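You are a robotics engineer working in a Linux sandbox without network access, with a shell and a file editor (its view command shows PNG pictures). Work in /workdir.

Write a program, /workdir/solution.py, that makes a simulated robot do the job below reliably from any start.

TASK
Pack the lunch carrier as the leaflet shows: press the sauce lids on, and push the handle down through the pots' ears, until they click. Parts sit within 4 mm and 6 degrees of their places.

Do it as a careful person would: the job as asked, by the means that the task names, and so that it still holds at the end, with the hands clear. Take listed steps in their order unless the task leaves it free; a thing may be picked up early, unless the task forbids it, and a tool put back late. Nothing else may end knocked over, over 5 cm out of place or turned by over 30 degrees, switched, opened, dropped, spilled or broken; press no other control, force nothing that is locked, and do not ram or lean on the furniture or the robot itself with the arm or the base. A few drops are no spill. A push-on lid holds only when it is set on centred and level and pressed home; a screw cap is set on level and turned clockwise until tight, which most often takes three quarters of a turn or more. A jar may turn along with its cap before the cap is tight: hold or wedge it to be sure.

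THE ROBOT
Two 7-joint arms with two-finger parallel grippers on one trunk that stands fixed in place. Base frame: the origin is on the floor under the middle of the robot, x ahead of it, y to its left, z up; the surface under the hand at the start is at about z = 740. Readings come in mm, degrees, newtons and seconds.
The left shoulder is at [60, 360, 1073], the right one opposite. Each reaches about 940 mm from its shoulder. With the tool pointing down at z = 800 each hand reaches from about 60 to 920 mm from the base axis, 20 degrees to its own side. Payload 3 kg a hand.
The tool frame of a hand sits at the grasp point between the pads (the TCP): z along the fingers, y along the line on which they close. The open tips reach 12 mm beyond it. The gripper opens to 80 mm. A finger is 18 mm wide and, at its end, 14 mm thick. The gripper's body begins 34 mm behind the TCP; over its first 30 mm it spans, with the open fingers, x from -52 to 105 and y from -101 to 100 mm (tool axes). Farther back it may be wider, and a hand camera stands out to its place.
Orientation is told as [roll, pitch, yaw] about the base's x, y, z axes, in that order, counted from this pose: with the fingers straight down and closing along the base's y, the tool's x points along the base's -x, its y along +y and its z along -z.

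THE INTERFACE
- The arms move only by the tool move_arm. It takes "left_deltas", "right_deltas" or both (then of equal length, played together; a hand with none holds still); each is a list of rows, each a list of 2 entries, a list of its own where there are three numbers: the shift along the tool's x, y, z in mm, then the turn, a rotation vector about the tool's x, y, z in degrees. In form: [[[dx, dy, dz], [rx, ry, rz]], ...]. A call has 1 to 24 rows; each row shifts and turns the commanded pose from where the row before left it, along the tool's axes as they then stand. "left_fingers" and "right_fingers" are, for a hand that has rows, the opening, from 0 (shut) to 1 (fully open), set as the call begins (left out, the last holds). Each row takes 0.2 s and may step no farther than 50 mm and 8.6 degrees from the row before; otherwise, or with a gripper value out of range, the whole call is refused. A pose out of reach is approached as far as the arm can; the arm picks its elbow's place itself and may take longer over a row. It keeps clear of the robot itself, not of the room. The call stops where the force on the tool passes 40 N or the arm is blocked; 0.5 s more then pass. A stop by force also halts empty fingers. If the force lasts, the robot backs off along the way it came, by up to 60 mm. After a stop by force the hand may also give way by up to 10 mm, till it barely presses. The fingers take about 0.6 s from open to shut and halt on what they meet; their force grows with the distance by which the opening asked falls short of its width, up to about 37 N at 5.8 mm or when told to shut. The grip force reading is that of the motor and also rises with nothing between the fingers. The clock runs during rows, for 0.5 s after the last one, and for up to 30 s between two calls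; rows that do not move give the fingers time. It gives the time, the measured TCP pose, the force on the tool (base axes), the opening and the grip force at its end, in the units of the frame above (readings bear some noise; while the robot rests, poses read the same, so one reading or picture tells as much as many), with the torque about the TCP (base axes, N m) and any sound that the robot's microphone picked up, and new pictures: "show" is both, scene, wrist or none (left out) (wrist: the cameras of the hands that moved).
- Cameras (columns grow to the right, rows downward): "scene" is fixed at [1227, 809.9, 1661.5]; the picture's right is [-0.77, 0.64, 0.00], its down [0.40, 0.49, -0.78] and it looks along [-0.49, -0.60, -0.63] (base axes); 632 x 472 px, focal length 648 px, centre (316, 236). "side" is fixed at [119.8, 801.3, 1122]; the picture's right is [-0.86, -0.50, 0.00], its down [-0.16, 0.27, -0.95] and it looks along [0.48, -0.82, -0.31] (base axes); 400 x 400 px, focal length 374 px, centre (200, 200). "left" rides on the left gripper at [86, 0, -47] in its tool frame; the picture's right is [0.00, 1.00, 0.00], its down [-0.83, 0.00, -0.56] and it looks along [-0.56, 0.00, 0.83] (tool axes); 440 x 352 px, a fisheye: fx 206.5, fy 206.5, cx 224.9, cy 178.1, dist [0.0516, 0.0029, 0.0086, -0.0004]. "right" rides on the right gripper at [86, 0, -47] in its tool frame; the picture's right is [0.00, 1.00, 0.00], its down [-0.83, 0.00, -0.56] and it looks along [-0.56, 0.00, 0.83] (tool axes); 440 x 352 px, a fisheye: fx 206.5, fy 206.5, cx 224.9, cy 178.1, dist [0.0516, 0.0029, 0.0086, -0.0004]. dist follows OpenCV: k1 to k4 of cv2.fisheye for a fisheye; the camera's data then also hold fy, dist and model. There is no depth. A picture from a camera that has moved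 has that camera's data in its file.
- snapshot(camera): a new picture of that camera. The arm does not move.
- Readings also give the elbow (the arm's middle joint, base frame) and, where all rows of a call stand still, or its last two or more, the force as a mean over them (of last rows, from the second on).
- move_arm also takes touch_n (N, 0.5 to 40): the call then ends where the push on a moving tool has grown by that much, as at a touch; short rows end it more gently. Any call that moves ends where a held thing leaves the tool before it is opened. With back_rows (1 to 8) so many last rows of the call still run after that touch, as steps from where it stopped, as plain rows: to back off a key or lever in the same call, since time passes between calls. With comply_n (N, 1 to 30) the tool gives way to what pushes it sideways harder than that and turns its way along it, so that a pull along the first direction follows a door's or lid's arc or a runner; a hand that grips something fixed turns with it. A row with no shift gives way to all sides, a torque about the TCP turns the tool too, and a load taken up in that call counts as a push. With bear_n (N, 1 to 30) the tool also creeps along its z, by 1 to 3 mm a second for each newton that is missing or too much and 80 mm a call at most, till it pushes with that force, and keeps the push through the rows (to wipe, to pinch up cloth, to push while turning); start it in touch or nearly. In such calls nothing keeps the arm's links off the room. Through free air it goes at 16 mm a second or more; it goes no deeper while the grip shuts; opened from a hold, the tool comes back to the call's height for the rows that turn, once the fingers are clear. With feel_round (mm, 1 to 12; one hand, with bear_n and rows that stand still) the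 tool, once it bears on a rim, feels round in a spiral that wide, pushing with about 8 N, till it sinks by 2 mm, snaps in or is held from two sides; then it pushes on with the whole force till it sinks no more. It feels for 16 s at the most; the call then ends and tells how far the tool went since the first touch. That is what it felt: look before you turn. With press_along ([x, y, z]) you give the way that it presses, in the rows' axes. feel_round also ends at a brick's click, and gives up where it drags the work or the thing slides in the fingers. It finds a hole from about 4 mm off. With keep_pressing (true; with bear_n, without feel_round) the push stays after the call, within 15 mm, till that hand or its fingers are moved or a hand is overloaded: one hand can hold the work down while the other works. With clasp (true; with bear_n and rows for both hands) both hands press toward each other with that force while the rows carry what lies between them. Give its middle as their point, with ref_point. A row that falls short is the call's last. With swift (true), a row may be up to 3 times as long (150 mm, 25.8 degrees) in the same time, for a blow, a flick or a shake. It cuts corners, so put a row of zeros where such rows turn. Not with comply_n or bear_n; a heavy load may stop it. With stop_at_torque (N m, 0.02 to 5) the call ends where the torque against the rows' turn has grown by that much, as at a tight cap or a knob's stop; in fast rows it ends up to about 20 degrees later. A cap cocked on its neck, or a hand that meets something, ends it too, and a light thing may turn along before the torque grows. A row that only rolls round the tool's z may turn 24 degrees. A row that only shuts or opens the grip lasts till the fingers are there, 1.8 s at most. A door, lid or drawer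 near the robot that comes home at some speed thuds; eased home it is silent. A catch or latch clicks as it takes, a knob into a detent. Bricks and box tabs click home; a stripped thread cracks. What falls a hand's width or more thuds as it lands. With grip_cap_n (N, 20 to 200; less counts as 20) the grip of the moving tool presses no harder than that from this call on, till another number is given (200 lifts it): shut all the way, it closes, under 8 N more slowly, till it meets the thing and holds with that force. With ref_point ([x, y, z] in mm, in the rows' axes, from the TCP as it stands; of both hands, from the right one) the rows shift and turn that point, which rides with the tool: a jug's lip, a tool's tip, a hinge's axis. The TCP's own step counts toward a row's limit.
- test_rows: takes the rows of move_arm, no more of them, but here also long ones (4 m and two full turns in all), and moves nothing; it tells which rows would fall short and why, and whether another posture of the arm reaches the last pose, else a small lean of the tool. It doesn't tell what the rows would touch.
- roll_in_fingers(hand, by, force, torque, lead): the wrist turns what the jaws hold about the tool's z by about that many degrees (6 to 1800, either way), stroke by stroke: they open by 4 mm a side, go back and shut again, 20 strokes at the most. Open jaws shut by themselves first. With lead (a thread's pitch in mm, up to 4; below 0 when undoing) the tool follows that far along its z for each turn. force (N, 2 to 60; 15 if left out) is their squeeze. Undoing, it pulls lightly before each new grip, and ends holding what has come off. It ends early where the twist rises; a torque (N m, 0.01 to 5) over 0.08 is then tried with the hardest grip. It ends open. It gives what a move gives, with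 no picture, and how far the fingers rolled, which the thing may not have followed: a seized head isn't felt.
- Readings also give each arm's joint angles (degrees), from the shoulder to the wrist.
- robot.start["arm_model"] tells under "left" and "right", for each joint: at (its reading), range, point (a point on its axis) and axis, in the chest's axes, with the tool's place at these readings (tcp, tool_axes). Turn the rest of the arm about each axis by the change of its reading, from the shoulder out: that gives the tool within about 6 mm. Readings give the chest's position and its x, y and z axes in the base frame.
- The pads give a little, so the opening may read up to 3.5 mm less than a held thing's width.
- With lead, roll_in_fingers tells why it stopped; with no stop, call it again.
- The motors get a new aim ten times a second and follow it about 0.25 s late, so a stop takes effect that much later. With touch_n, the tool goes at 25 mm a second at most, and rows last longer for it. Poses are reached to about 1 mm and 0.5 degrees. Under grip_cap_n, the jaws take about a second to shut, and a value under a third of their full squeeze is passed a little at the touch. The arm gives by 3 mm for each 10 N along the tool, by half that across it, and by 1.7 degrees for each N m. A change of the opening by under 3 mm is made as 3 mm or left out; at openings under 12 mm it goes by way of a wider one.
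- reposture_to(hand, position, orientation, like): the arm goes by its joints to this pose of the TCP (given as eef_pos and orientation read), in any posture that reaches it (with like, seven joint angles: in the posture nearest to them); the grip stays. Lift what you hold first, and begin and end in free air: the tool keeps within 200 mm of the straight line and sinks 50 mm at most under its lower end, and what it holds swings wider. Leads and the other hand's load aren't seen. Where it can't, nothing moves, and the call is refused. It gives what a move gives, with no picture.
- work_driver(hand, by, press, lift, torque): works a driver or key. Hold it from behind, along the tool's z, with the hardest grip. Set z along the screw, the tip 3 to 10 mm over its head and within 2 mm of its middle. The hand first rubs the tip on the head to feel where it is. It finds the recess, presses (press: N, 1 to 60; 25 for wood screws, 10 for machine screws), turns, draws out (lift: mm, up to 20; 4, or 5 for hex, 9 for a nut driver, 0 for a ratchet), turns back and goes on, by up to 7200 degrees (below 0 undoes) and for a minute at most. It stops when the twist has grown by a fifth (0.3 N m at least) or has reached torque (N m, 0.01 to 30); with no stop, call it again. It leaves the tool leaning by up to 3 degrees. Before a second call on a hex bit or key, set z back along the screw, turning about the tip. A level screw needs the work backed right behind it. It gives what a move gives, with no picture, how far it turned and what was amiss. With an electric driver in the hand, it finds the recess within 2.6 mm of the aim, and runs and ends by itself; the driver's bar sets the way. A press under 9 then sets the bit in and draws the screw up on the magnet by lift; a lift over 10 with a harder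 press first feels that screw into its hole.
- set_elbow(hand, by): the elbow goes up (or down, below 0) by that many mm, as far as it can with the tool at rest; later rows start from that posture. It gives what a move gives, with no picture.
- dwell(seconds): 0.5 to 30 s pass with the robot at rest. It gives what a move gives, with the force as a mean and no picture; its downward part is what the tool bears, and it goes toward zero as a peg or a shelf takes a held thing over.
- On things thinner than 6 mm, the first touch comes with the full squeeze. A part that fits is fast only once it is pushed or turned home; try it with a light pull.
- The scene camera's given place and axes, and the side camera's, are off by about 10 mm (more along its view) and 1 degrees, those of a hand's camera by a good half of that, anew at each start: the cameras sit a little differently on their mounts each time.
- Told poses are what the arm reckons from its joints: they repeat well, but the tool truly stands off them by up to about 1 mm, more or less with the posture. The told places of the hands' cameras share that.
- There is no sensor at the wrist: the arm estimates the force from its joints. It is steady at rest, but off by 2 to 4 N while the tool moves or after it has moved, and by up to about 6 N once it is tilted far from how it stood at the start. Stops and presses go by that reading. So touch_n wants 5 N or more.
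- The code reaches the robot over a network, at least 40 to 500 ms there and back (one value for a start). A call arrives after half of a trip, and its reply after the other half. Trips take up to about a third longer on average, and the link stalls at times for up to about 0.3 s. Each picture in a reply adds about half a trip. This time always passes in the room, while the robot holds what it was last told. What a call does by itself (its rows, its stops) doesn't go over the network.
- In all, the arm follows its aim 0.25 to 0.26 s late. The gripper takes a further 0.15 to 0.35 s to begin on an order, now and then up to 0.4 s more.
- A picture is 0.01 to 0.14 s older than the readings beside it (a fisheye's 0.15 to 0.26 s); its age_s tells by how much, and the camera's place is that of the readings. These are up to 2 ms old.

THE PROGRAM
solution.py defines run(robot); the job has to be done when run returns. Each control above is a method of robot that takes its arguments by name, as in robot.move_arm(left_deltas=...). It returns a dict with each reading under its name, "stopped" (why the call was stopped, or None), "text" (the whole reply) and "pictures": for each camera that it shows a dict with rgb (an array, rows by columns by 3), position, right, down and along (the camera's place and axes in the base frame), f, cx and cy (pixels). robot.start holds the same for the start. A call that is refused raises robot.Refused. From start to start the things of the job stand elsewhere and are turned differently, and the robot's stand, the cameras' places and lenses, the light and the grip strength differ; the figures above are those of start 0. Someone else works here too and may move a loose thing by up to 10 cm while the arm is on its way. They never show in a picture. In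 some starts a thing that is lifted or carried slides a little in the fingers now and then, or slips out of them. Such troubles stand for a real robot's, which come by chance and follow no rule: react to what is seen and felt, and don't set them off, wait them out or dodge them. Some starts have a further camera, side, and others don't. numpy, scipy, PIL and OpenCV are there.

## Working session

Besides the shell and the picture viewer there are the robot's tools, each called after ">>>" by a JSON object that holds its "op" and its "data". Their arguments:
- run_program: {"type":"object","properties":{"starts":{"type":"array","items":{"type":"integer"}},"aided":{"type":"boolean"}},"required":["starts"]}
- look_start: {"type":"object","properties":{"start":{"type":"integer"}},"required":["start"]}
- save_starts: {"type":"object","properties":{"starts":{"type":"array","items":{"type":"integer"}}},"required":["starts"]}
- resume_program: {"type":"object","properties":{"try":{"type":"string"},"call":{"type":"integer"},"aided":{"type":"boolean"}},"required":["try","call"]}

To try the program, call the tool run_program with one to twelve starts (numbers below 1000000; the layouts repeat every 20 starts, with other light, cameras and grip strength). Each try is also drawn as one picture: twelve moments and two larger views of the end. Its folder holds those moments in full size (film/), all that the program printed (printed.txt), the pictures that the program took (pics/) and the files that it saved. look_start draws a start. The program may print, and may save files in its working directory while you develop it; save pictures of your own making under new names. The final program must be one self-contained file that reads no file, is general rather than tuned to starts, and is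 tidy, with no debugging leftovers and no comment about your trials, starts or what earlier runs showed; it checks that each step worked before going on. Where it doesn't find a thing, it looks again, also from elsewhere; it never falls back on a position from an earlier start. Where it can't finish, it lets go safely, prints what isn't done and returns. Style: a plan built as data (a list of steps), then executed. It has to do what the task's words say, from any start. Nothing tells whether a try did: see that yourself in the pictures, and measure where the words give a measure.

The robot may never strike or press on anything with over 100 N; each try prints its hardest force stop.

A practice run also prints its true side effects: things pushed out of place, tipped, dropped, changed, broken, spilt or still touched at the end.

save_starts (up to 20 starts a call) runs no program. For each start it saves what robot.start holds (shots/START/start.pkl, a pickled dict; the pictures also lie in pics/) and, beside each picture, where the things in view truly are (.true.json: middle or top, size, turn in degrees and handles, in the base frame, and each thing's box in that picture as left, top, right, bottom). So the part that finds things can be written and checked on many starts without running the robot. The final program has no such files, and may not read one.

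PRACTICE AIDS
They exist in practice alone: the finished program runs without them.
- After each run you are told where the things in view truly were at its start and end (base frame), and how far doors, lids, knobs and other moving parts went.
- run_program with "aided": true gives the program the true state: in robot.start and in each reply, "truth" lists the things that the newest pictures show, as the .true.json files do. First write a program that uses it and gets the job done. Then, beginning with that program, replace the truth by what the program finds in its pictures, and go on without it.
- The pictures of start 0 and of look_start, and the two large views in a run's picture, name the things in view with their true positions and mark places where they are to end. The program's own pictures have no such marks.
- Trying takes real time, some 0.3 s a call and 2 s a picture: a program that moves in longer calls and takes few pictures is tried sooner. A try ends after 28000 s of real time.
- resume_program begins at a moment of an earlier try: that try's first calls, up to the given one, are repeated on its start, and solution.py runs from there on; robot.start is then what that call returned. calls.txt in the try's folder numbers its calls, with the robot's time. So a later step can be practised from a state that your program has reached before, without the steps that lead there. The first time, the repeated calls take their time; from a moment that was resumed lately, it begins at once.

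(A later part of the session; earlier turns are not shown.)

>>> {"op": "run_program", "data": {"starts": [1012,1013,1014,1015,1016,1017,1018,1019,1021,1026,1029,1031]}}

```text
start 1012: the program ran to its end; ended at 899 s after 374 calls; force stops 0; side effects: none; picture: runs/035_start1012/film.png
truly, at the start (base frame, mm): blue carrier pot middle [640.0, -50.0, 773.0], turned -90.0 degrees; yellow carrier pot middle [683.0, 125.0, 773.0], turned -90.0 degrees; green carrier pot middle [522.0, 125.0, 773.0], turned -90.0 degrees; red carrier lid middle [751.0, 317.0, 763.0], turned 174.0 degrees; boiled potato middle [731.0, -172.0, 764.0], turned 95.0 degrees; corn cob slice middle [560.0, -175.0, 761.0], turned -90.0 degrees; boiled potato middle [756.0, -333.0, 764.0], turned -119.0 degrees; corn cob slice middle [560.0, -243.0, 761.0], turned -90.0 degrees; boiled potato middle [647.0, -175.0, 764.0], turned 10.0 degrees; corn cob slice middle [463.0, -201.0, 761.0], turned 37.0 degrees; boiled potato middle [688.0, -243.0, 764.0], turned -84.0 degrees; corn cob slice middle [465.0, -318.0, 761.0], turned 142.0 degrees; chilli sauce cup middle [569.0, 392.0, 759.0], turned -63.0 degrees; chilli sauce cup middle [604.0, 262.0, 762.0], turned 58.0 degrees; sauce cup lid middle [490.0, 350.0, 752.0], turned 152.0 degrees; sauce cup lid middle [436.0, 260.0, 751.0], turned -104.0 degrees
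truly, at the end (base frame, mm): blue carrier pot middle [640.0, -50.0, 773.0], turned -90.0 degrees; yellow carrier pot middle [639.0, -51.0, 818.0], turned -90.0 degrees; green carrier pot middle [639.0, -50.0, 863.0], turned -89.0 degrees; red carrier lid middle [639.0, -50.0, 898.0], turned 145.0 degrees; boiled potato middle [614.0, -77.0, 769.0], turned 5.0 degrees; corn cob slice middle [613.0, -24.0, 811.0], turned -15.0 degrees; boiled potato middle [666.0, -78.0, 769.0], turned -104.0 degrees; corn cob slice middle [667.0, -24.0, 811.0], turned -120.0 degrees; boiled potato middle [669.0, -24.0, 769.0], turned -17.0 degrees; corn cob slice middle [613.0, -78.0, 811.0], turned 52.0 degrees; boiled potato middle [613.0, -22.0, 769.0], turned -8.0 degrees; corn cob slice middle [667.0, -78.0, 811.0], turned -98.0 degrees; chilli sauce cup middle [639.0, -20.0, 857.0], turned -63.0 degrees; chilli sauce cup middle [640.0, -80.0, 857.0], turned -1.0 degrees; sauce cup lid middle [640.0, -80.0, 870.0], turned 122.0 degrees; sauce cup lid middle [639.0, -20.0, 870.0], turned 169.0 degrees
a potato into each quarter of the blue pot: the fingers missed the potato
The lunch carrier is packed.

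start 1013: the program ran to its end; ended at 739 s after 376 calls; force stops 0; side effects: none; picture: runs/035_start1013/film.png
truly, at the start (base frame, mm): blue carrier pot middle [640.0, -150.0, 773.0], turned -90.0 degrees; yellow carrier pot middle [683.0, 25.0, 773.0], turned -90.0 degrees; green carrier pot middle [522.0, 25.0, 773.0], turned -90.0 degrees; red carrier lid middle [773.0, 209.0, 762.0], turned -29.0 degrees; boiled potato middle [828.0, -447.0, 758.0], turned -169.0 degrees; corn cob slice middle [470.0, -429.0, 761.0], turned -4.0 degrees; boiled potato middle [736.0, -310.0, 764.0], turned -128.0 degrees; corn cob slice middle [558.0, -320.0, 761.0], turned -123.0 degrees; boiled potato middle [647.0, -275.0, 764.0], turned 10.0 degrees; corn cob slice middle [496.0, -245.0, 761.0], turned 53.0 degrees; boiled potato middle [646.0, -343.0, 764.0], turned 60.0 degrees; corn cob slice middle [474.0, -340.0, 761.0], turned -143.0 degrees; chilli sauce cup middle [564.0, 289.0, 759.0], turned -22.0 degrees; chilli sauce cup middle [560.0, 160.0, 762.0], turned -90.0 degrees; sauce cup lid middle [468.0, 277.0, 752.0], turned 80.0 degrees; sauce cup lid middle [478.0, 176.0, 752.0], turned 140.0 degrees
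truly, at the end (base frame, mm): blue carrier pot middle [640.0, -150.0, 773.0], turned -90.0 degrees; yellow carrier pot middle [640.0, -150.0, 818.0], turned -90.0 degrees; green carrier pot middle [641.0, -151.0, 863.0], turned -90.0 degrees; red carrier lid middle [641.0, -150.0, 898.0], turned -29.0 degrees; boiled potato middle [667.0, -177.0, 769.0], turned -118.0 degrees; corn cob slice middle [667.0, -177.0, 811.0], turned 130.0 degrees; boiled potato middle [613.0, -176.0, 769.0], turned 157.0 degrees; corn cob slice middle [614.0, -123.0, 811.0], turned -79.0 degrees; boiled potato middle [669.0, -122.0, 769.0], turned -34.0 degrees; corn cob slice middle [669.0, -123.0, 811.0], turned 23.0 degrees; boiled potato middle [613.0, -121.0, 769.0], turned 150.0 degrees; corn cob slice middle [614.0, -177.0, 811.0], turned -113.0 degrees; chilli sauce cup middle [642.0, -180.0, 857.0], turned -127.0 degrees; chilli sauce cup middle [639.0, -121.0, 857.0], turned -45.0 degrees; sauce cup lid middle [639.0, -121.0, 870.0], turned 64.0 degrees; sauce cup lid middle [642.0, -180.0, 870.0], turned 125.0 degrees
The lunch carrier is packed.

start 1014: the program ran to its end; ended at 689 s after 351 calls; force stops 0; side effects: none; picture: runs/035_start1014/film.png
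truly, at the start (base frame, mm): blue carrier pot middle [585.0, -46.0, 773.0], turned -178.0 degrees; yellow carrier pot middle [683.0, 125.0, 773.0], turned -90.0 degrees; green carrier pot middle [522.0, 125.0, 773.0], turned -90.0 degrees; red carrier lid middle [762.0, 328.0, 763.0], turned 102.0 degrees; boiled potato middle [718.0, -176.0, 764.0], turned -90.0 degrees; corn cob slice middle [461.0, -332.0, 761.0], turned 29.0 degrees; boiled potato middle [753.0, -291.0, 764.0], turned 50.0 degrees; corn cob slice middle [584.0, -239.0, 761.0], turned 169.0 degrees; boiled potato middle [647.0, -175.0, 764.0], turned 10.0 degrees; corn cob slice middle [488.0, -175.0, 761.0], turned -90.0 degrees; boiled potato middle [646.0, -242.0, 764.0], turned 60.0 degrees; corn cob slice middle [508.0, -262.0, 761.0], turned -176.0 degrees; chilli sauce cup middle [635.0, 351.0, 762.0], turned 81.0 degrees; chilli sauce cup middle [560.0, 260.0, 762.0], turned -90.0 degrees; sauce cup lid middle [447.0, 376.0, 750.0], turned -133.0 degrees; sauce cup lid middle [466.0, 253.0, 752.0], turned 96.0 degrees
truly, at the end (base frame, mm): blue carrier pot middle [585.0, -46.0, 773.0], turned -178.0 degrees; yellow carrier pot middle [586.0, -46.0, 818.0], turned -178.0 degrees; green carrier pot middle [586.0, -46.0, 863.0], turned -178.0 degrees; red carrier lid middle [586.0, -46.0, 898.0], turned 104.0 degrees; boiled potato middle [556.0, -21.0, 769.0], turned 48.0 degrees; corn cob slice middle [560.0, -75.0, 811.0], turned 62.0 degrees; boiled potato middle [560.0, -75.0, 769.0], turned -38.0 degrees; corn cob slice middle [611.0, -18.0, 811.0], turned 156.0 degrees; boiled potato middle [613.0, -72.0, 769.0], turned 27.0 degrees; corn cob slice middle [613.0, -72.0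, 811.0], turned 2.0 degrees; boiled potato middle [611.0, -17.0, 769.0], turned 77.0 degrees; corn cob slice middle [558.0, -20.0, 811.0], turned -144.0 degrees; chilli sauce cup middle [616.0, -45.0, 857.0], turned 8.0 degrees; chilli sauce cup middle [555.0, -48.0, 857.0], turned -13.0 degrees; sauce cup lid middle [616.0, -45.0, 870.0], turned -73.0 degrees; sauce cup lid middle [555.0, -48.0, 870.0], turned 172.0 degrees
The lunch carrier is packed.

start 1015: the program ran to its end; ended at 814 s after 401 calls; force stops 0; side effects: none; picture: runs/035_start1015/film.png
truly, at the start (base frame, mm): blue carrier pot middle [640.0, -50.0, 773.0], turned -90.0 degrees; yellow carrier pot middle [683.0, 125.0, 773.0], turned -90.0 degrees; green carrier pot middle [522.0, 125.0, 773.0], turned -90.0 degrees; red carrier lid middle [748.0, 370.0, 763.0], turned -25.0 degrees; boiled potato middle [718.0, -176.0, 764.0], turned -90.0 degrees; corn cob slice middle [554.0, -279.0, 761.0], turned -92.0 degrees; boiled potato middle [718.0, -244.0, 764.0], turned -40.0 degrees; corn cob slice middle [771.0, -336.0, 757.0], turned -61.0 degrees; boiled potato middle [620.0, -170.0, 764.0], turned -59.0 degrees; corn cob slice middle [488.0, -175.0, 761.0], turned -90.0 degrees; boiled potato middle [646.0, -243.0, 764.0], turned 60.0 degrees; corn cob slice middle [488.0, -243.0, 761.0], turned -90.0 degrees; chilli sauce cup middle [566.0, 393.0, 758.0], turned -6.0 degrees; chilli sauce cup middle [555.0, 301.0, 762.0], turned -161.0 degrees; sauce cup lid middle [495.0, 396.0, 749.0], turned -169.0 degrees; sauce cup lid middle [440.0, 262.0, 752.0], turned -125.0 degrees
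truly, at the end (base frame, mm): blue carrier pot middle [640.0, -50.0, 773.0], turned -90.0 degrees; yellow carrier pot middle [640.0, -51.0, 818.0], turned -90.0 degrees; green carrier pot middle [640.0, -49.0, 863.0], turned -90.0 degrees; red carrier lid middle [641.0, -49.0, 898.0], turned -55.0 degrees; boiled potato middle [613.0, -77.0, 769.0], turned 179.0 degrees; corn cob slice middle [667.0, -24.0, 811.0], turned -137.0 degrees; boiled potato middle [667.0, -78.0, 769.0], turned -24.0 degrees; corn cob slice middle [667.0, -78.0, 811.0], turned -106.0 degrees; boiled potato middle [667.0, -23.0, 769.0], turned -73.0 degrees; corn cob slice middle [613.0, -24.0, 811.0], turned -83.0 degrees; boiled potato middle [612.0, -23.0, 769.0], turned 150.0 degrees; corn cob slice middle [612.0, -78.0, 811.0], turned -83.0 degrees; chilli sauce cup middle [639.0, -78.0, 857.0], turned -111.0 degrees; chilli sauce cup middle [639.0, -20.0, 857.0], turned -176.0 degrees; sauce cup lid middle [639.0, -78.0, 870.0], turned -168.0 degrees; sauce cup lid middle [639.0, -20.0, 870.0], turned 102.0 degrees
a corn slice into each quarter of the yellow pot: the right hand did not arrive: stopped in row 3 (right hand): the held thing left the tool; the commanded pose is now the measured one
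The lunch carrier is packed.

start 1016: the program ran to its end; ended at 743 s after 364 calls; force stops 0; side effects: none; picture: runs/035_start1016/film.png
truly, at the start (base frame, mm): blue carrier pot middle [640.0, -50.0, 773.0], turned -90.0 degrees; yellow carrier pot middle [683.0, 125.0, 773.0], turned -90.0 degrees; green carrier pot middle [481.0, 96.0, 773.0], turned -84.0 degrees; red carrier lid middle [770.0, 352.0, 762.0], turned 3.0 degrees; boiled potato middle [718.0, -176.0, 764.0], turned -90.0 degrees; corn cob slice middle [558.0, -273.0, 761.0], turned 116.0 degrees; boiled potato middle [733.0, -303.0, 764.0], turned 140.0 degrees; corn cob slice middle [463.0, -327.0, 761.0], turned 59.0 degrees; boiled potato middle [647.0, -175.0, 764.0], turned 10.0 degrees; corn cob slice middle [488.0, -175.0, 761.0], turned -90.0 degrees; boiled potato middle [624.0, -264.0, 764.0], turned -178.0 degrees; corn cob slice middle [488.0, -243.0, 761.0], turned -90.0 degrees; chilli sauce cup middle [555.0, 369.0, 762.0], turned 87.0 degrees; chilli sauce cup middle [507.0, 249.0, 762.0], turned -5.0 degrees; sauce cup lid middle [635.0, 258.0, 752.0], turned -131.0 degrees; sauce cup lid middle [428.0, -68.0, 750.0], turned -108.0 degrees
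truly, at the end (base frame, mm): blue carrier pot middle [640.0, -50.0, 773.0], turned -90.0 degrees; yellow carrier pot middle [640.0, -51.0, 818.0], turned -90.0 degrees; green carrier pot middle [641.0, -50.0, 863.0], turned -90.0 degrees; red carrier lid middle [641.0, -49.0, 898.0], turned 4.0 degrees; boiled potato middle [614.0, -76.0, 769.0], turned -180.0 degrees; corn cob slice middle [669.0, -24.0, 811.0], turned 70.0 degrees; boiled potato middle [666.0, -78.0, 769.0], turned -145.0 degrees; corn cob slice middle [667.0, -78.0, 811.0], turned 179.0 degrees; boiled potato middle [669.0, -23.0, 769.0], turned -5.0 degrees; corn cob slice middle [613.0, -24.0, 811.0], turned -75.0 degrees; boiled potato middle [615.0, -24.0, 769.0], turned -88.0 degrees; corn cob slice middle [613.0, -79.0, 811.0], turned -75.0 degrees; chilli sauce cup middle [642.0, -20.0, 857.0], turned 56.0 degrees; chilli sauce cup middle [641.0, -80.0, 857.0], turned 11.0 degrees; sauce cup lid middle [641.0, -80.0, 870.0], turned -161.0 degrees; sauce cup lid middle [642.0, -20.0, 870.0], turned -20.0 degrees
The lunch carrier is packed.

start 1017: the program ran to its end; ended at 855 s after 439 calls; force stops 0; side effects: none; picture: runs/035_start1017/film.png
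truly, at the start (base frame, mm): blue carrier pot middle [587.0, -205.0, 773.0], turned -172.0 degrees; yellow carrier pot middle [684.0, -20.0, 773.0], turned -90.0 degrees; green carrier pot middle [490.0, -24.0, 773.0], turned -92.0 degrees; red carrier lid middle [738.0, 199.0, 763.0], turned 61.0 degrees; boiled potato middle [745.0, -312.0, 764.0], turned -22.0 degrees; corn cob slice middle [516.0, -394.0, 761.0], turned -146.0 degrees; boiled potato middle [741.0, -375.0, 764.0], turned -113.0 degrees; corn cob slice middle [477.0, -499.0, 761.0], turned 176.0 degrees; boiled potato middle [650.0, -320.0, 764.0], turned 10.0 degrees; corn cob slice middle [571.0, -327.0, 761.0], turned 130.0 degrees; boiled potato middle [623.0, -411.0, 764.0], turned -160.0 degrees; corn cob slice middle [777.0, -489.0, 757.0], turned -168.0 degrees; chilli sauce cup middle [551.0, 231.0, 762.0], turned -61.0 degrees; chilli sauce cup middle [560.0, 114.0, 762.0], turned -90.0 degrees; sauce cup lid middle [461.0, 215.0, 752.0], turned 60.0 degrees; sauce cup lid middle [485.0, 113.0, 752.0], turned -90.0 degrees
truly, at the end (base frame, mm): blue carrier pot middle [587.0, -205.0, 773.0], turned -172.0 degrees; yellow carrier pot middle [586.0, -204.0, 818.0], turned -172.0 degrees; green carrier pot middle [586.0, -204.0, 863.0], turned -172.0 degrees; red carrier lid middle [588.0, -205.0, 898.0], turned 24.0 degrees; boiled potato middle [565.0, -235.0, 769.0], turned -88.0 degrees; corn cob slice middle [617.0, -227.0, 811.0], turned -32.0 degrees; boiled potato middle [557.0, -183.0, 769.0], turned 16.0 degrees; corn cob slice middle [555.0, -182.0, 811.0], turned -130.0 degrees; boiled potato middle [618.0, -228.0, 769.0], turned -131.0 degrees; corn cob slice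 middle [609.0, -173.0, 811.0], turned 108.0 degrees; boiled potato middle [609.0, -174.0, 769.0], turned 178.0 degrees; corn cob slice middle [564.0, -237.0, 811.0], turned 80.0 degrees; chilli sauce cup middle [616.0, -201.0, 857.0], turned -144.0 degrees; chilli sauce cup middle [556.0, -207.0, 857.0], turned 141.0 degrees; sauce cup lid middle [616.0, -201.0, 870.0], turned -34.0 degrees; sauce cup lid middle [556.0, -207.0, 870.0], turned -156.0 degrees
a potato into each quarter of the blue pot: the right hand did not arrive: stopped in row 5 (right hand): the held thing left the tool; the commanded pose is now the measured one
a sauce cup into each ring of the green pot: the right hand did not arrive: stopped in row 15 (right hand): the held thing left the tool; the commanded pose is now the measured one
The lunch carrier is packed.

start 1018: the program ran to its end; ended at 830 s after 392 calls; force stops 0; side effects: none; picture: runs/035_start1018/film.png
truly, at the start (base frame, mm): blue carrier pot middle [640.0, -50.0, 773.0], turned -90.0 degrees; yellow carrier pot middle [683.0, 125.0, 773.0], turned -90.0 degrees; green carrier pot middle [522.0, 125.0, 773.0], turned -90.0 degrees; red carrier lid middle [685.0, 394.0, 762.0], turned 75.0 degrees; boiled potato middle [827.0, -333.0, 757.0], turned 93.0 degrees; corn cob slice middle [560.0, -175.0, 761.0], turned -90.0 degrees; boiled potato middle [744.0, -156.0, 764.0], turned -109.0 degrees; corn cob slice middle [462.0, -340.0, 761.0], turned -180.0 degrees; boiled potato middle [647.0, -175.0, 764.0], turned 10.0 degrees; corn cob slice middle [488.0, -175.0, 761.0], turned -90.0 degrees; boiled potato middle [729.0, -260.0, 764.0], turned -34.0 degrees; corn cob slice middle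 [527.0, -264.0, 761.0], turned 55.0 degrees; chilli sauce cup middle [585.0, 262.0, 762.0], turned -54.0 degrees; chilli sauce cup middle [485.0, 390.0, 759.0], turned 23.0 degrees; sauce cup lid middle [676.0, 253.0, 752.0], turned 34.0 degrees; sauce cup lid middle [471.0, 262.0, 752.0], turned 3.0 degrees
truly, at the end (base frame, mm): blue carrier pot middle [640.0, -50.0, 773.0], turned -90.0 degrees; yellow carrier pot middle [640.0, -50.0, 818.0], turned -90.0 degrees; green carrier pot middle [640.0, -52.0, 863.0], turned -90.0 degrees; red carrier lid middle [641.0, -52.0, 898.0], turned 16.0 degrees; boiled potato middle [668.0, -78.0, 769.0], turned -29.0 degrees; corn cob slice middle [614.0, -24.0, 811.0], turned 15.0 degrees; boiled potato middle [614.0, -76.0, 769.0], turned 160.0 degrees; corn cob slice middle [667.0, -78.0, 811.0], turned -60.0 degrees; corn cob slice middle [613.0, -77.0, 811.0], turned -95.0 degrees; boiled potato middle [668.0, -23.0, 769.0], turned -4.0 degrees; corn cob slice middle [668.0, -24.0, 811.0], turned -6.0 degrees; chilli sauce cup middle [641.0, -21.0, 857.0], turned -54.0 degrees; chilli sauce cup middle [640.0, -81.0, 857.0], turned 40.0 degrees; sauce cup lid middle [641.0, -21.0, 872.0], turned 4.0 degrees; sauce cup lid middle [639.0, -81.0, 872.0], turned -14.0 degrees; carrier handle middle [640.0, -50.0, 862.0], turned -89.0 degrees
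a corn slice into each quarter of the yellow pot: the corn slice can't be made out from near
The lunch carrier is packed.

start 1019: the program ran to its end; ended at 922 s after 405 calls; force stops 0; side effects: none; picture: runs/035_start1019/film.png
truly, at the start (base frame, mm): blue carrier pot middle [640.0, -250.0, 773.0], turned -90.0 degrees; yellow carrier pot middle [683.0, -75.0, 773.0], turned -90.0 degrees; green carrier pot middle [522.0, -75.0, 773.0], turned -90.0 degrees; red carrier lid middle [696.0, 196.0, 762.0], turned 49.0 degrees; boiled potato middle [720.0, -472.0, 764.0], turned 163.0 degrees; corn cob slice middle [560.0, -375.0, 761.0], turned -90.0 degrees; boiled potato middle [851.0, -534.0, 756.0], turned 130.0 degrees; corn cob slice middle [560.0, -443.0, 761.0], turned -90.0 degrees; boiled potato middle [647.0, -375.0, 764.0], turned 10.0 degrees; corn cob slice middle [480.0, -390.0, 761.0], turned 34.0 degrees; boiled potato middle [715.0, -391.0, 764.0], turned -56.0 degrees; corn cob slice middle [620.0, -439.0, 761.0], turned 6.0 degrees; chilli sauce cup middle [557.0, 162.0, 762.0], turned -113.0 degrees; chilli sauce cup middle [682.0, 44.0, 762.0], turned 101.0 degrees; sauce cup lid middle [477.0, 147.0, 752.0], turned -134.0 degrees; sauce cup lid middle [430.0, 50.0, 750.0], turned -152.0 degrees
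truly, at the end (base frame, mm): blue carrier pot middle [640.0, -250.0, 773.0], turned -90.0 degrees; yellow carrier pot middle [640.0, -250.0, 818.0], turned -90.0 degrees; green carrier pot middle [640.0, -250.0, 863.0], turned -90.0 degrees; red carrier lid middle [640.0, -250.0, 898.0], turned -40.0 degrees; boiled potato middle [665.0, -277.0, 769.0], turned -167.0 degrees; corn cob slice middle [614.0, -223.0, 811.0], turned -15.0 degrees; boiled potato middle [613.0, -224.0, 769.0], turned -34.0 degrees; corn cob slice middle [667.0, -223.0, 811.0], turned -90.0 degrees; boiled potato middle [668.0, -222.0, 769.0], turned -29.0 degrees; corn cob slice middle [667.0, -278.0, 811.0], turned 169.0 degrees; boiled potato middle [612.0, -277.0, 769.0], turned -146.0 degrees; corn cob slice middle [614.0, -278.0, 811.0], turned -23.0 degrees; chilli sauce cup middle [640.0, -279.0, 857.0], turned 172.0 degrees; chilli sauce cup middle [640.0, -220.0, 857.0], turned 146.0 degrees; sauce cup lid middle [640.0, -279.0, 870.0], turned -134.0 degrees; sauce cup lid middle [640.0, -220.0, 870.0], turned 132.0 degrees
The lunch carrier is packed.

start 1021: the program ran to its end; ended at 965 s after 430 calls; force stops 0; side effects: none; picture: runs/035_start1021/film.png
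truly, at the start (base frame, mm): blue carrier pot middle [640.0, -100.0, 773.0], turned -90.0 degrees; yellow carrier pot middle [683.0, 75.0, 773.0], turned -90.0 degrees; green carrier pot middle [469.0, 10.0, 773.0], turned 89.0 degrees; red carrier lid middle [751.0, 260.0, 763.0], turned 180.0 degrees; boiled potato middle [816.0, -444.0, 756.0], turned -4.0 degrees; corn cob slice middle [779.0, -367.0, 753.0], turned -13.0 degrees; boiled potato middle [718.0, -293.0, 764.0], turned -40.0 degrees; corn cob slice middle [550.0, -280.0, 761.0], turned 88.0 degrees; boiled potato middle [647.0, -225.0, 764.0], turned 10.0 degrees; corn cob slice middle [499.0, -195.0, 761.0], turned 29.0 degrees; boiled potato middle [646.0, -292.0, 764.0], turned 60.0 degrees; corn cob slice middle [491.0, -324.0, 761.0], turned 170.0 degrees; chilli sauce cup middle [526.0, 343.0, 759.0], turned -164.0 degrees; chilli sauce cup middle [560.0, 210.0, 762.0], turned -90.0 degrees; sauce cup lid middle [447.0, 331.0, 749.0], turned -49.0 degrees; sauce cup lid middle [629.0, 331.0, 752.0], turned 11.0 degrees
truly, at the end (base frame, mm): blue carrier pot middle [641.0, -100.0, 773.0], turned -90.0 degrees; yellow carrier pot middle [640.0, -101.0, 818.0], turned -90.0 degrees; green carrier pot middle [642.0, -101.0, 863.0], turned 90.0 degrees; red carrier lid middle [642.0, -101.0, 898.0], turned 150.0 degrees; boiled potato middle [612.0, -73.0, 769.0], turned 45.0 degrees; corn cob slice middle [666.0, -128.0, 811.0], turned 32.0 degrees; boiled potato middle [613.0, -127.0, 769.0], turned -130.0 degrees; corn cob slice middle [612.0, -74.0, 811.0], turned 148.0 degrees; boiled potato middle [669.0, -73.0, 769.0], turned -35.0 degrees; corn cob slice middle [668.0, -74.0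, 811.0], turned -1.0 degrees; boiled potato middle [667.0, -127.0, 769.0], turned 75.0 degrees; corn cob slice middle [614.0, -128.0, 811.0], turned 139.0 degrees; chilli sauce cup middle [641.0, -71.0, 857.0], turned 151.0 degrees; chilli sauce cup middle [641.0, -133.0, 857.0], turned -120.0 degrees; sauce cup lid middle [641.0, -133.0, 870.0], turned -88.0 degrees; sauce cup lid middle [641.0, -71.0, 872.0], turned 0.0 degrees
The lunch carrier is packed.

start 1026: the program ran to its end; ended at 651 s after 338 calls; force stops 0; side effects: none; picture: runs/035_start1026/film.png
truly, at the start (base frame, mm): blue carrier pot middle [640.0, -150.0, 773.0], turned -90.0 degrees; yellow carrier pot middle [683.0, 25.0, 773.0], turned -90.0 degrees; green carrier pot middle [522.0, 25.0, 773.0], turned -90.0 degrees; red carrier lid middle [745.0, 205.0, 763.0], turned -107.0 degrees; boiled potato middle [718.0, -276.0, 764.0], turned -90.0 degrees; corn cob slice middle [560.0, -275.0, 761.0], turned -90.0 degrees; boiled potato middle [627.0, -363.0, 764.0], turned 32.0 degrees; corn cob slice middle [705.0, -368.0, 761.0], turned -173.0 degrees; boiled potato middle [647.0, -275.0, 764.0], turned 10.0 degrees; corn cob slice middle [546.0, -369.0, 761.0], turned -136.0 degrees; boiled potato middle [459.0, -426.0, 764.0], turned -172.0 degrees; corn cob slice middle [509.0, -298.0, 761.0], turned 87.0 degrees; chilli sauce cup middle [560.0, 235.0, 762.0], turned -90.0 degrees; chilli sauce cup middle [618.0, 159.0, 762.0], turned 61.0 degrees; sauce cup lid middle [485.0, 235.0, 752.0], turned -90.0 degrees; sauce cup lid middle [485.0, 160.0, 752.0], turned -90.0 degrees
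truly, at the end (base frame, mm): blue carrier pot middle [640.0, -150.0, 773.0], turned -90.0 degrees; yellow carrier pot middle [640.0, -149.0, 818.0], turned -90.0 degrees; green carrier pot middle [641.0, -150.0, 863.0], turned -91.0 degrees; red carrier lid middle [642.0, -149.0, 898.0], turned -137.0 degrees; boiled potato middle [614.0, -122.0, 769.0], turned -45.0 degrees; corn cob slice middle [614.0, -122.0, 811.0], turned 15.0 degrees; boiled potato middle [613.0, -175.0, 769.0], turned 31.0 degrees; corn cob slice middle [668.0, -176.0, 811.0], turned -143.0 degrees; boiled potato middle [668.0, -122.0, 769.0], turned -5.0 degrees; corn cob slice middle [614.0, -176.0, 811.0], turned -166.0 degrees; boiled potato middle [667.0, -176.0, 769.0], turned -37.0 degrees; corn cob slice middle [669.0, -122.0, 811.0], turned 28.0 degrees; chilli sauce cup middle [640.0, -180.0, 857.0], turned 180.0 degrees; chilli sauce cup middle [640.0, -120.0, 857.0], turned 105.0 degrees; sauce cup lid middle [640.0, -180.0, 870.0], turned -90.0 degrees; sauce cup lid middle [640.0, -120.0, 870.0], turned -75.0 degrees
The lunch carrier is packed.

start 1029: the program ran to its end; ended at 761 s after 386 calls; force stops 0; side effects: none; picture: runs/035_start1029/film.png
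truly, at the start (base frame, mm): blue carrier pot middle [606.0, -58.0, 773.0], turned -170.0 degrees; yellow carrier pot middle [683.0, 125.0, 773.0], turned -90.0 degrees; green carrier pot middle [522.0, 125.0, 773.0], turned -90.0 degrees; red carrier lid middle [755.0, 330.0, 763.0], turned 67.0 degrees; boiled potato middle [825.0, -344.0, 757.0], turned 170.0 degrees; corn cob slice middle [560.0, -175.0, 761.0], turned -90.0 degrees; boiled potato middle [674.0, -245.0, 764.0], turned -86.0 degrees; corn cob slice middle [751.0, -178.0, 761.0], turned -25.0 degrees; boiled potato middle [647.0, -175.0, 764.0], turned 10.0 degrees; corn cob slice middle [475.0, -174.0, 761.0], turned -157.0 degrees; boiled potato middle [598.0, -249.0, 764.0], turned 11.0 degrees; corn cob slice middle [540.0, -235.0, 761.0], turned 2.0 degrees; chilli sauce cup middle [560.0, 335.0, 762.0], turned -90.0 degrees; chilli sauce cup middle [573.0, 273.0, 762.0], turned -78.0 degrees; sauce cup lid middle [454.0, 397.0, 749.0], turned 85.0 degrees; sauce cup lid middle [475.0, 259.0, 752.0], turned -145.0 degrees
truly, at the end (base frame, mm): blue carrier pot middle [606.0, -59.0, 773.0], turned -170.0 degrees; yellow carrier pot middle [607.0, -59.0, 818.0], turned -170.0 degrees; green carrier pot middle [606.0, -60.0, 863.0], turned -170.0 degrees; red carrier lid middle [606.0, -61.0, 898.0], turned 32.0 degrees; boiled potato middle [586.0, -91.0, 769.0], turned -85.0 degrees; corn cob slice middle [629.0, -27.0, 811.0], turned -110.0 degrees; boiled potato middle [638.0, -80.0, 769.0], turned -46.0 degrees; corn cob slice middle [585.0, -91.0, 811.0], turned -105.0 degrees; boiled potato middle [574.0, -37.0, 769.0], turned 51.0 degrees; corn cob slice middle [637.0,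 -81.0, 811.0], turned -56.0 degrees; boiled potato middle [629.0, -26.0, 769.0], turned 67.0 degrees; corn cob slice middle [575.0, -38.0, 811.0], turned 57.0 degrees; chilli sauce cup middle [635.0, -56.0, 857.0], turned 175.0 degrees; chilli sauce cup middle [576.0, -66.0, 857.0], turned 8.0 degrees; sauce cup lid middle [635.0, -56.0, 870.0], turned -40.0 degrees; sauce cup lid middle [576.0, -66.0, 870.0], turned 121.0 degrees
The lunch carrier is packed.

start 1031: the program ran to its end; ended at 842 s after 396 calls; force stops 0; side effects: none; picture: runs/035_start1031/film.png
truly, at the start (base frame, mm): blue carrier pot middle [640.0, -200.0, 773.0], turned -90.0 degrees; yellow carrier pot middle [683.0, -25.0, 773.0], turned -90.0 degrees; green carrier pot middle [522.0, -25.0, 773.0], turned -90.0 degrees; red carrier lid middle [754.0, 202.0, 763.0], turned -117.0 degrees; boiled potato middle [818.0, -463.0, 756.0], turned -31.0 degrees; corn cob slice middle [576.0, -355.0, 761.0], turned -82.0 degrees; boiled potato middle [582.0, -419.0, 764.0], turned -62.0 degrees; corn cob slice middle [470.0, -511.0, 761.0], turned -129.0 degrees; boiled potato middle [647.0, -325.0, 764.0], turned 10.0 degrees; corn cob slice middle [488.0, -325.0, 761.0], turned -90.0 degrees; boiled potato middle [646.0, -392.0, 764.0], turned 60.0 degrees; corn cob slice middle [461.0, -433.0, 761.0], turned 103.0 degrees; chilli sauce cup middle [560.0, 185.0, 762.0], turned -90.0 degrees; chilli sauce cup middle [560.0, 110.0, 762.0], turned -90.0 degrees; sauce cup lid middle [485.0, 185.0, 752.0], turned -90.0 degrees; sauce cup lid middle [485.0, 110.0, 752.0], turned -90.0 degrees
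truly, at the end (base frame, mm): blue carrier pot middle [640.0, -200.0, 773.0], turned -90.0 degrees; yellow carrier pot middle [640.0, -200.0, 818.0], turned -90.0 degrees; green carrier pot middle [640.0, -200.0, 863.0], turned -90.0 degrees; red carrier lid middle [754.0, 202.0, 763.0], turned -117.0 degrees; boiled potato middle [666.0, -226.0, 769.0], turned 95.0 degrees; corn cob slice middle [612.0, -175.0, 811.0], turned -22.0 degrees; boiled potato middle [611.0, -173.0, 769.0], turned -3.0 degrees; corn cob slice middle [668.0, -173.0, 811.0], turned -175.0 degrees; boiled potato middle [612.0, -227.0, 769.0], turned 100.0 degrees; corn cob slice middle [667.0, -228.0, 811.0], turned 157.0 degrees; boiled potato middle [667.0, -172.0, 769.0], turned 45.0 degrees; corn cob slice middle [614.0, -228.0, 811.0], turned 149.0 degrees; chilli sauce cup middle [677.0, -74.0, 769.0], turned -120.0 degrees; chilli sauce cup middle [640.0, -171.0, 857.0], turned -40.0 degrees; sauce cup lid middle [485.0, 185.0, 752.0], turned -90.0 degrees; sauce cup lid middle [485.0, 110.0, 752.0], turned -90.0 degrees
a corn slice into each quarter of the yellow pot: the right hand did not arrive: stopped in row 12 (right hand): the held thing left the tool; the commanded pose is now the measured one
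a sauce cup into each ring of the green pot: the right hand did not arrive: stopped in row 8 (right hand): the held thing left the tool; the commanded pose is now the measured one
a sauce cup into each ring of the green pot: the right hand did not arrive: stopped in row 19 (right hand): the held thing left the tool; the commanded pose is now the measured one
Not done: a sauce cup into each ring of the green pot; a lid pressed onto each sauce cup; the red lid onto the green pot; the handle pushed through the ears. Reason: a sauce cup is missing.
```

```bash
cd /workdir; ls runs/035_start1031/pics | grep png | sort -n | sed 's/.png//;s/_right/r/;s/_left/l/' | tail -62 | tr '\n' ' '
```

```text
240r 242r 244r 248l 250l 252l 255r 257r 264r 271r 274r 276r 282r 290r 292r 294r 300r 308r 310r 312r 318r 326r 328r 330r 340r 342r 344r 347l 349l 351l 355r 357r 363r 371r 373r 375r 384r 387r 389r 392l 394l 396l 399r 401r 403r 405r 408r 410r 413l 415l 417l 420r 422r 424r 426r 429r 431r 434l 436l 438l 441r 443r 
```

View /workdir/runs/035_start1031/film.png

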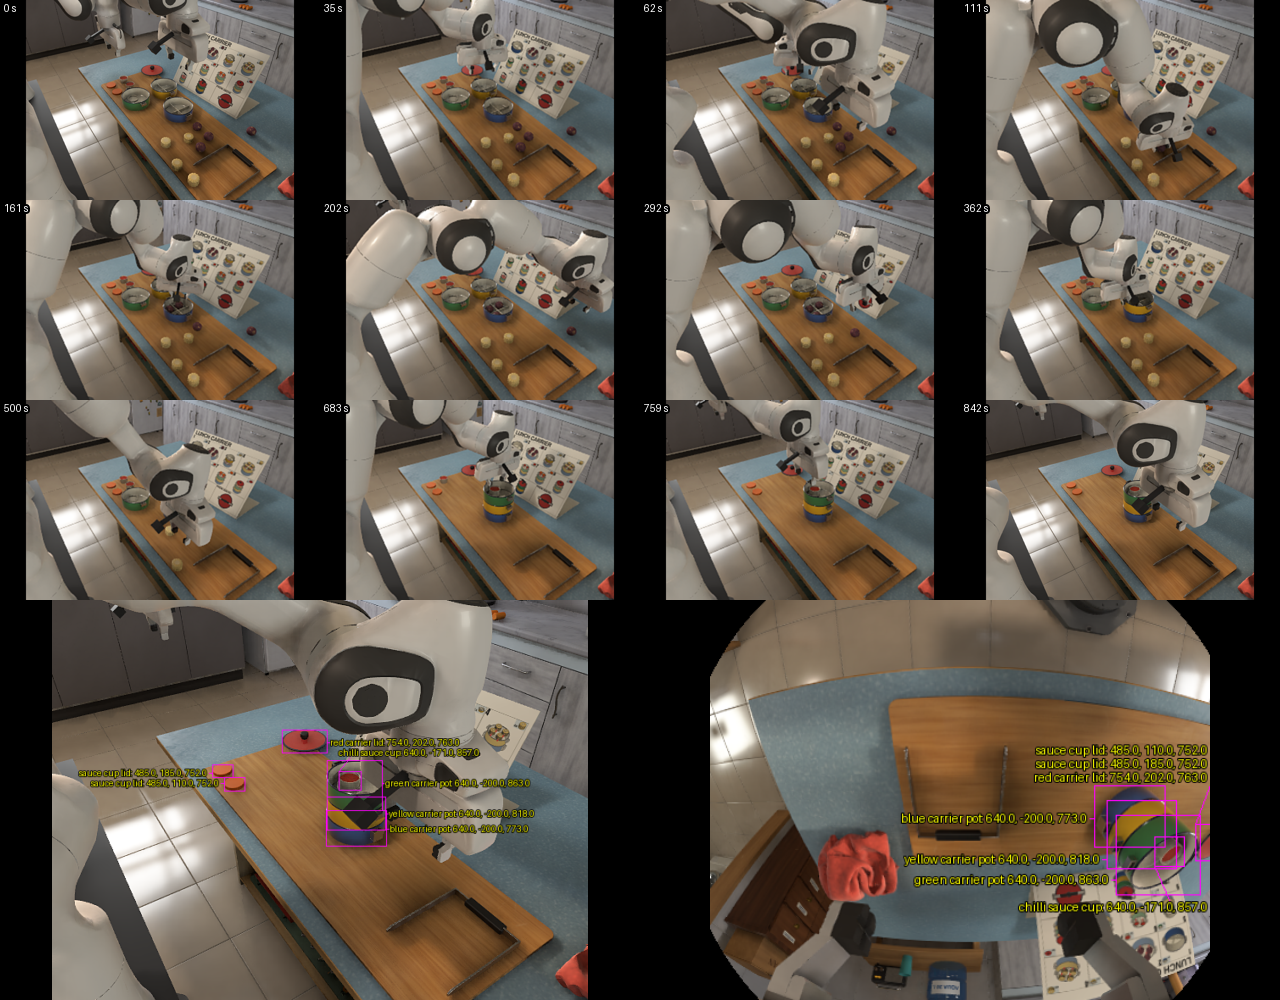

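```bash
cd /workdir; cmp solution.py dev/final_035.py && echo same; wc -l solution.py dev/src/*; ls; ls tries 2>/dev/null | tail -15
```

```text
same
  1558 solution.py
   140 dev/src/10_geometry.py
   238 dev/src/20_view.py
   208 dev/src/30_things.py
   238 dev/src/40_scene.py
   193 dev/src/50_hand.py
   541 dev/src/60_job.py
  3116 total
__pycache__
dev
pics
runs
shots
solution.py
start0
v
```

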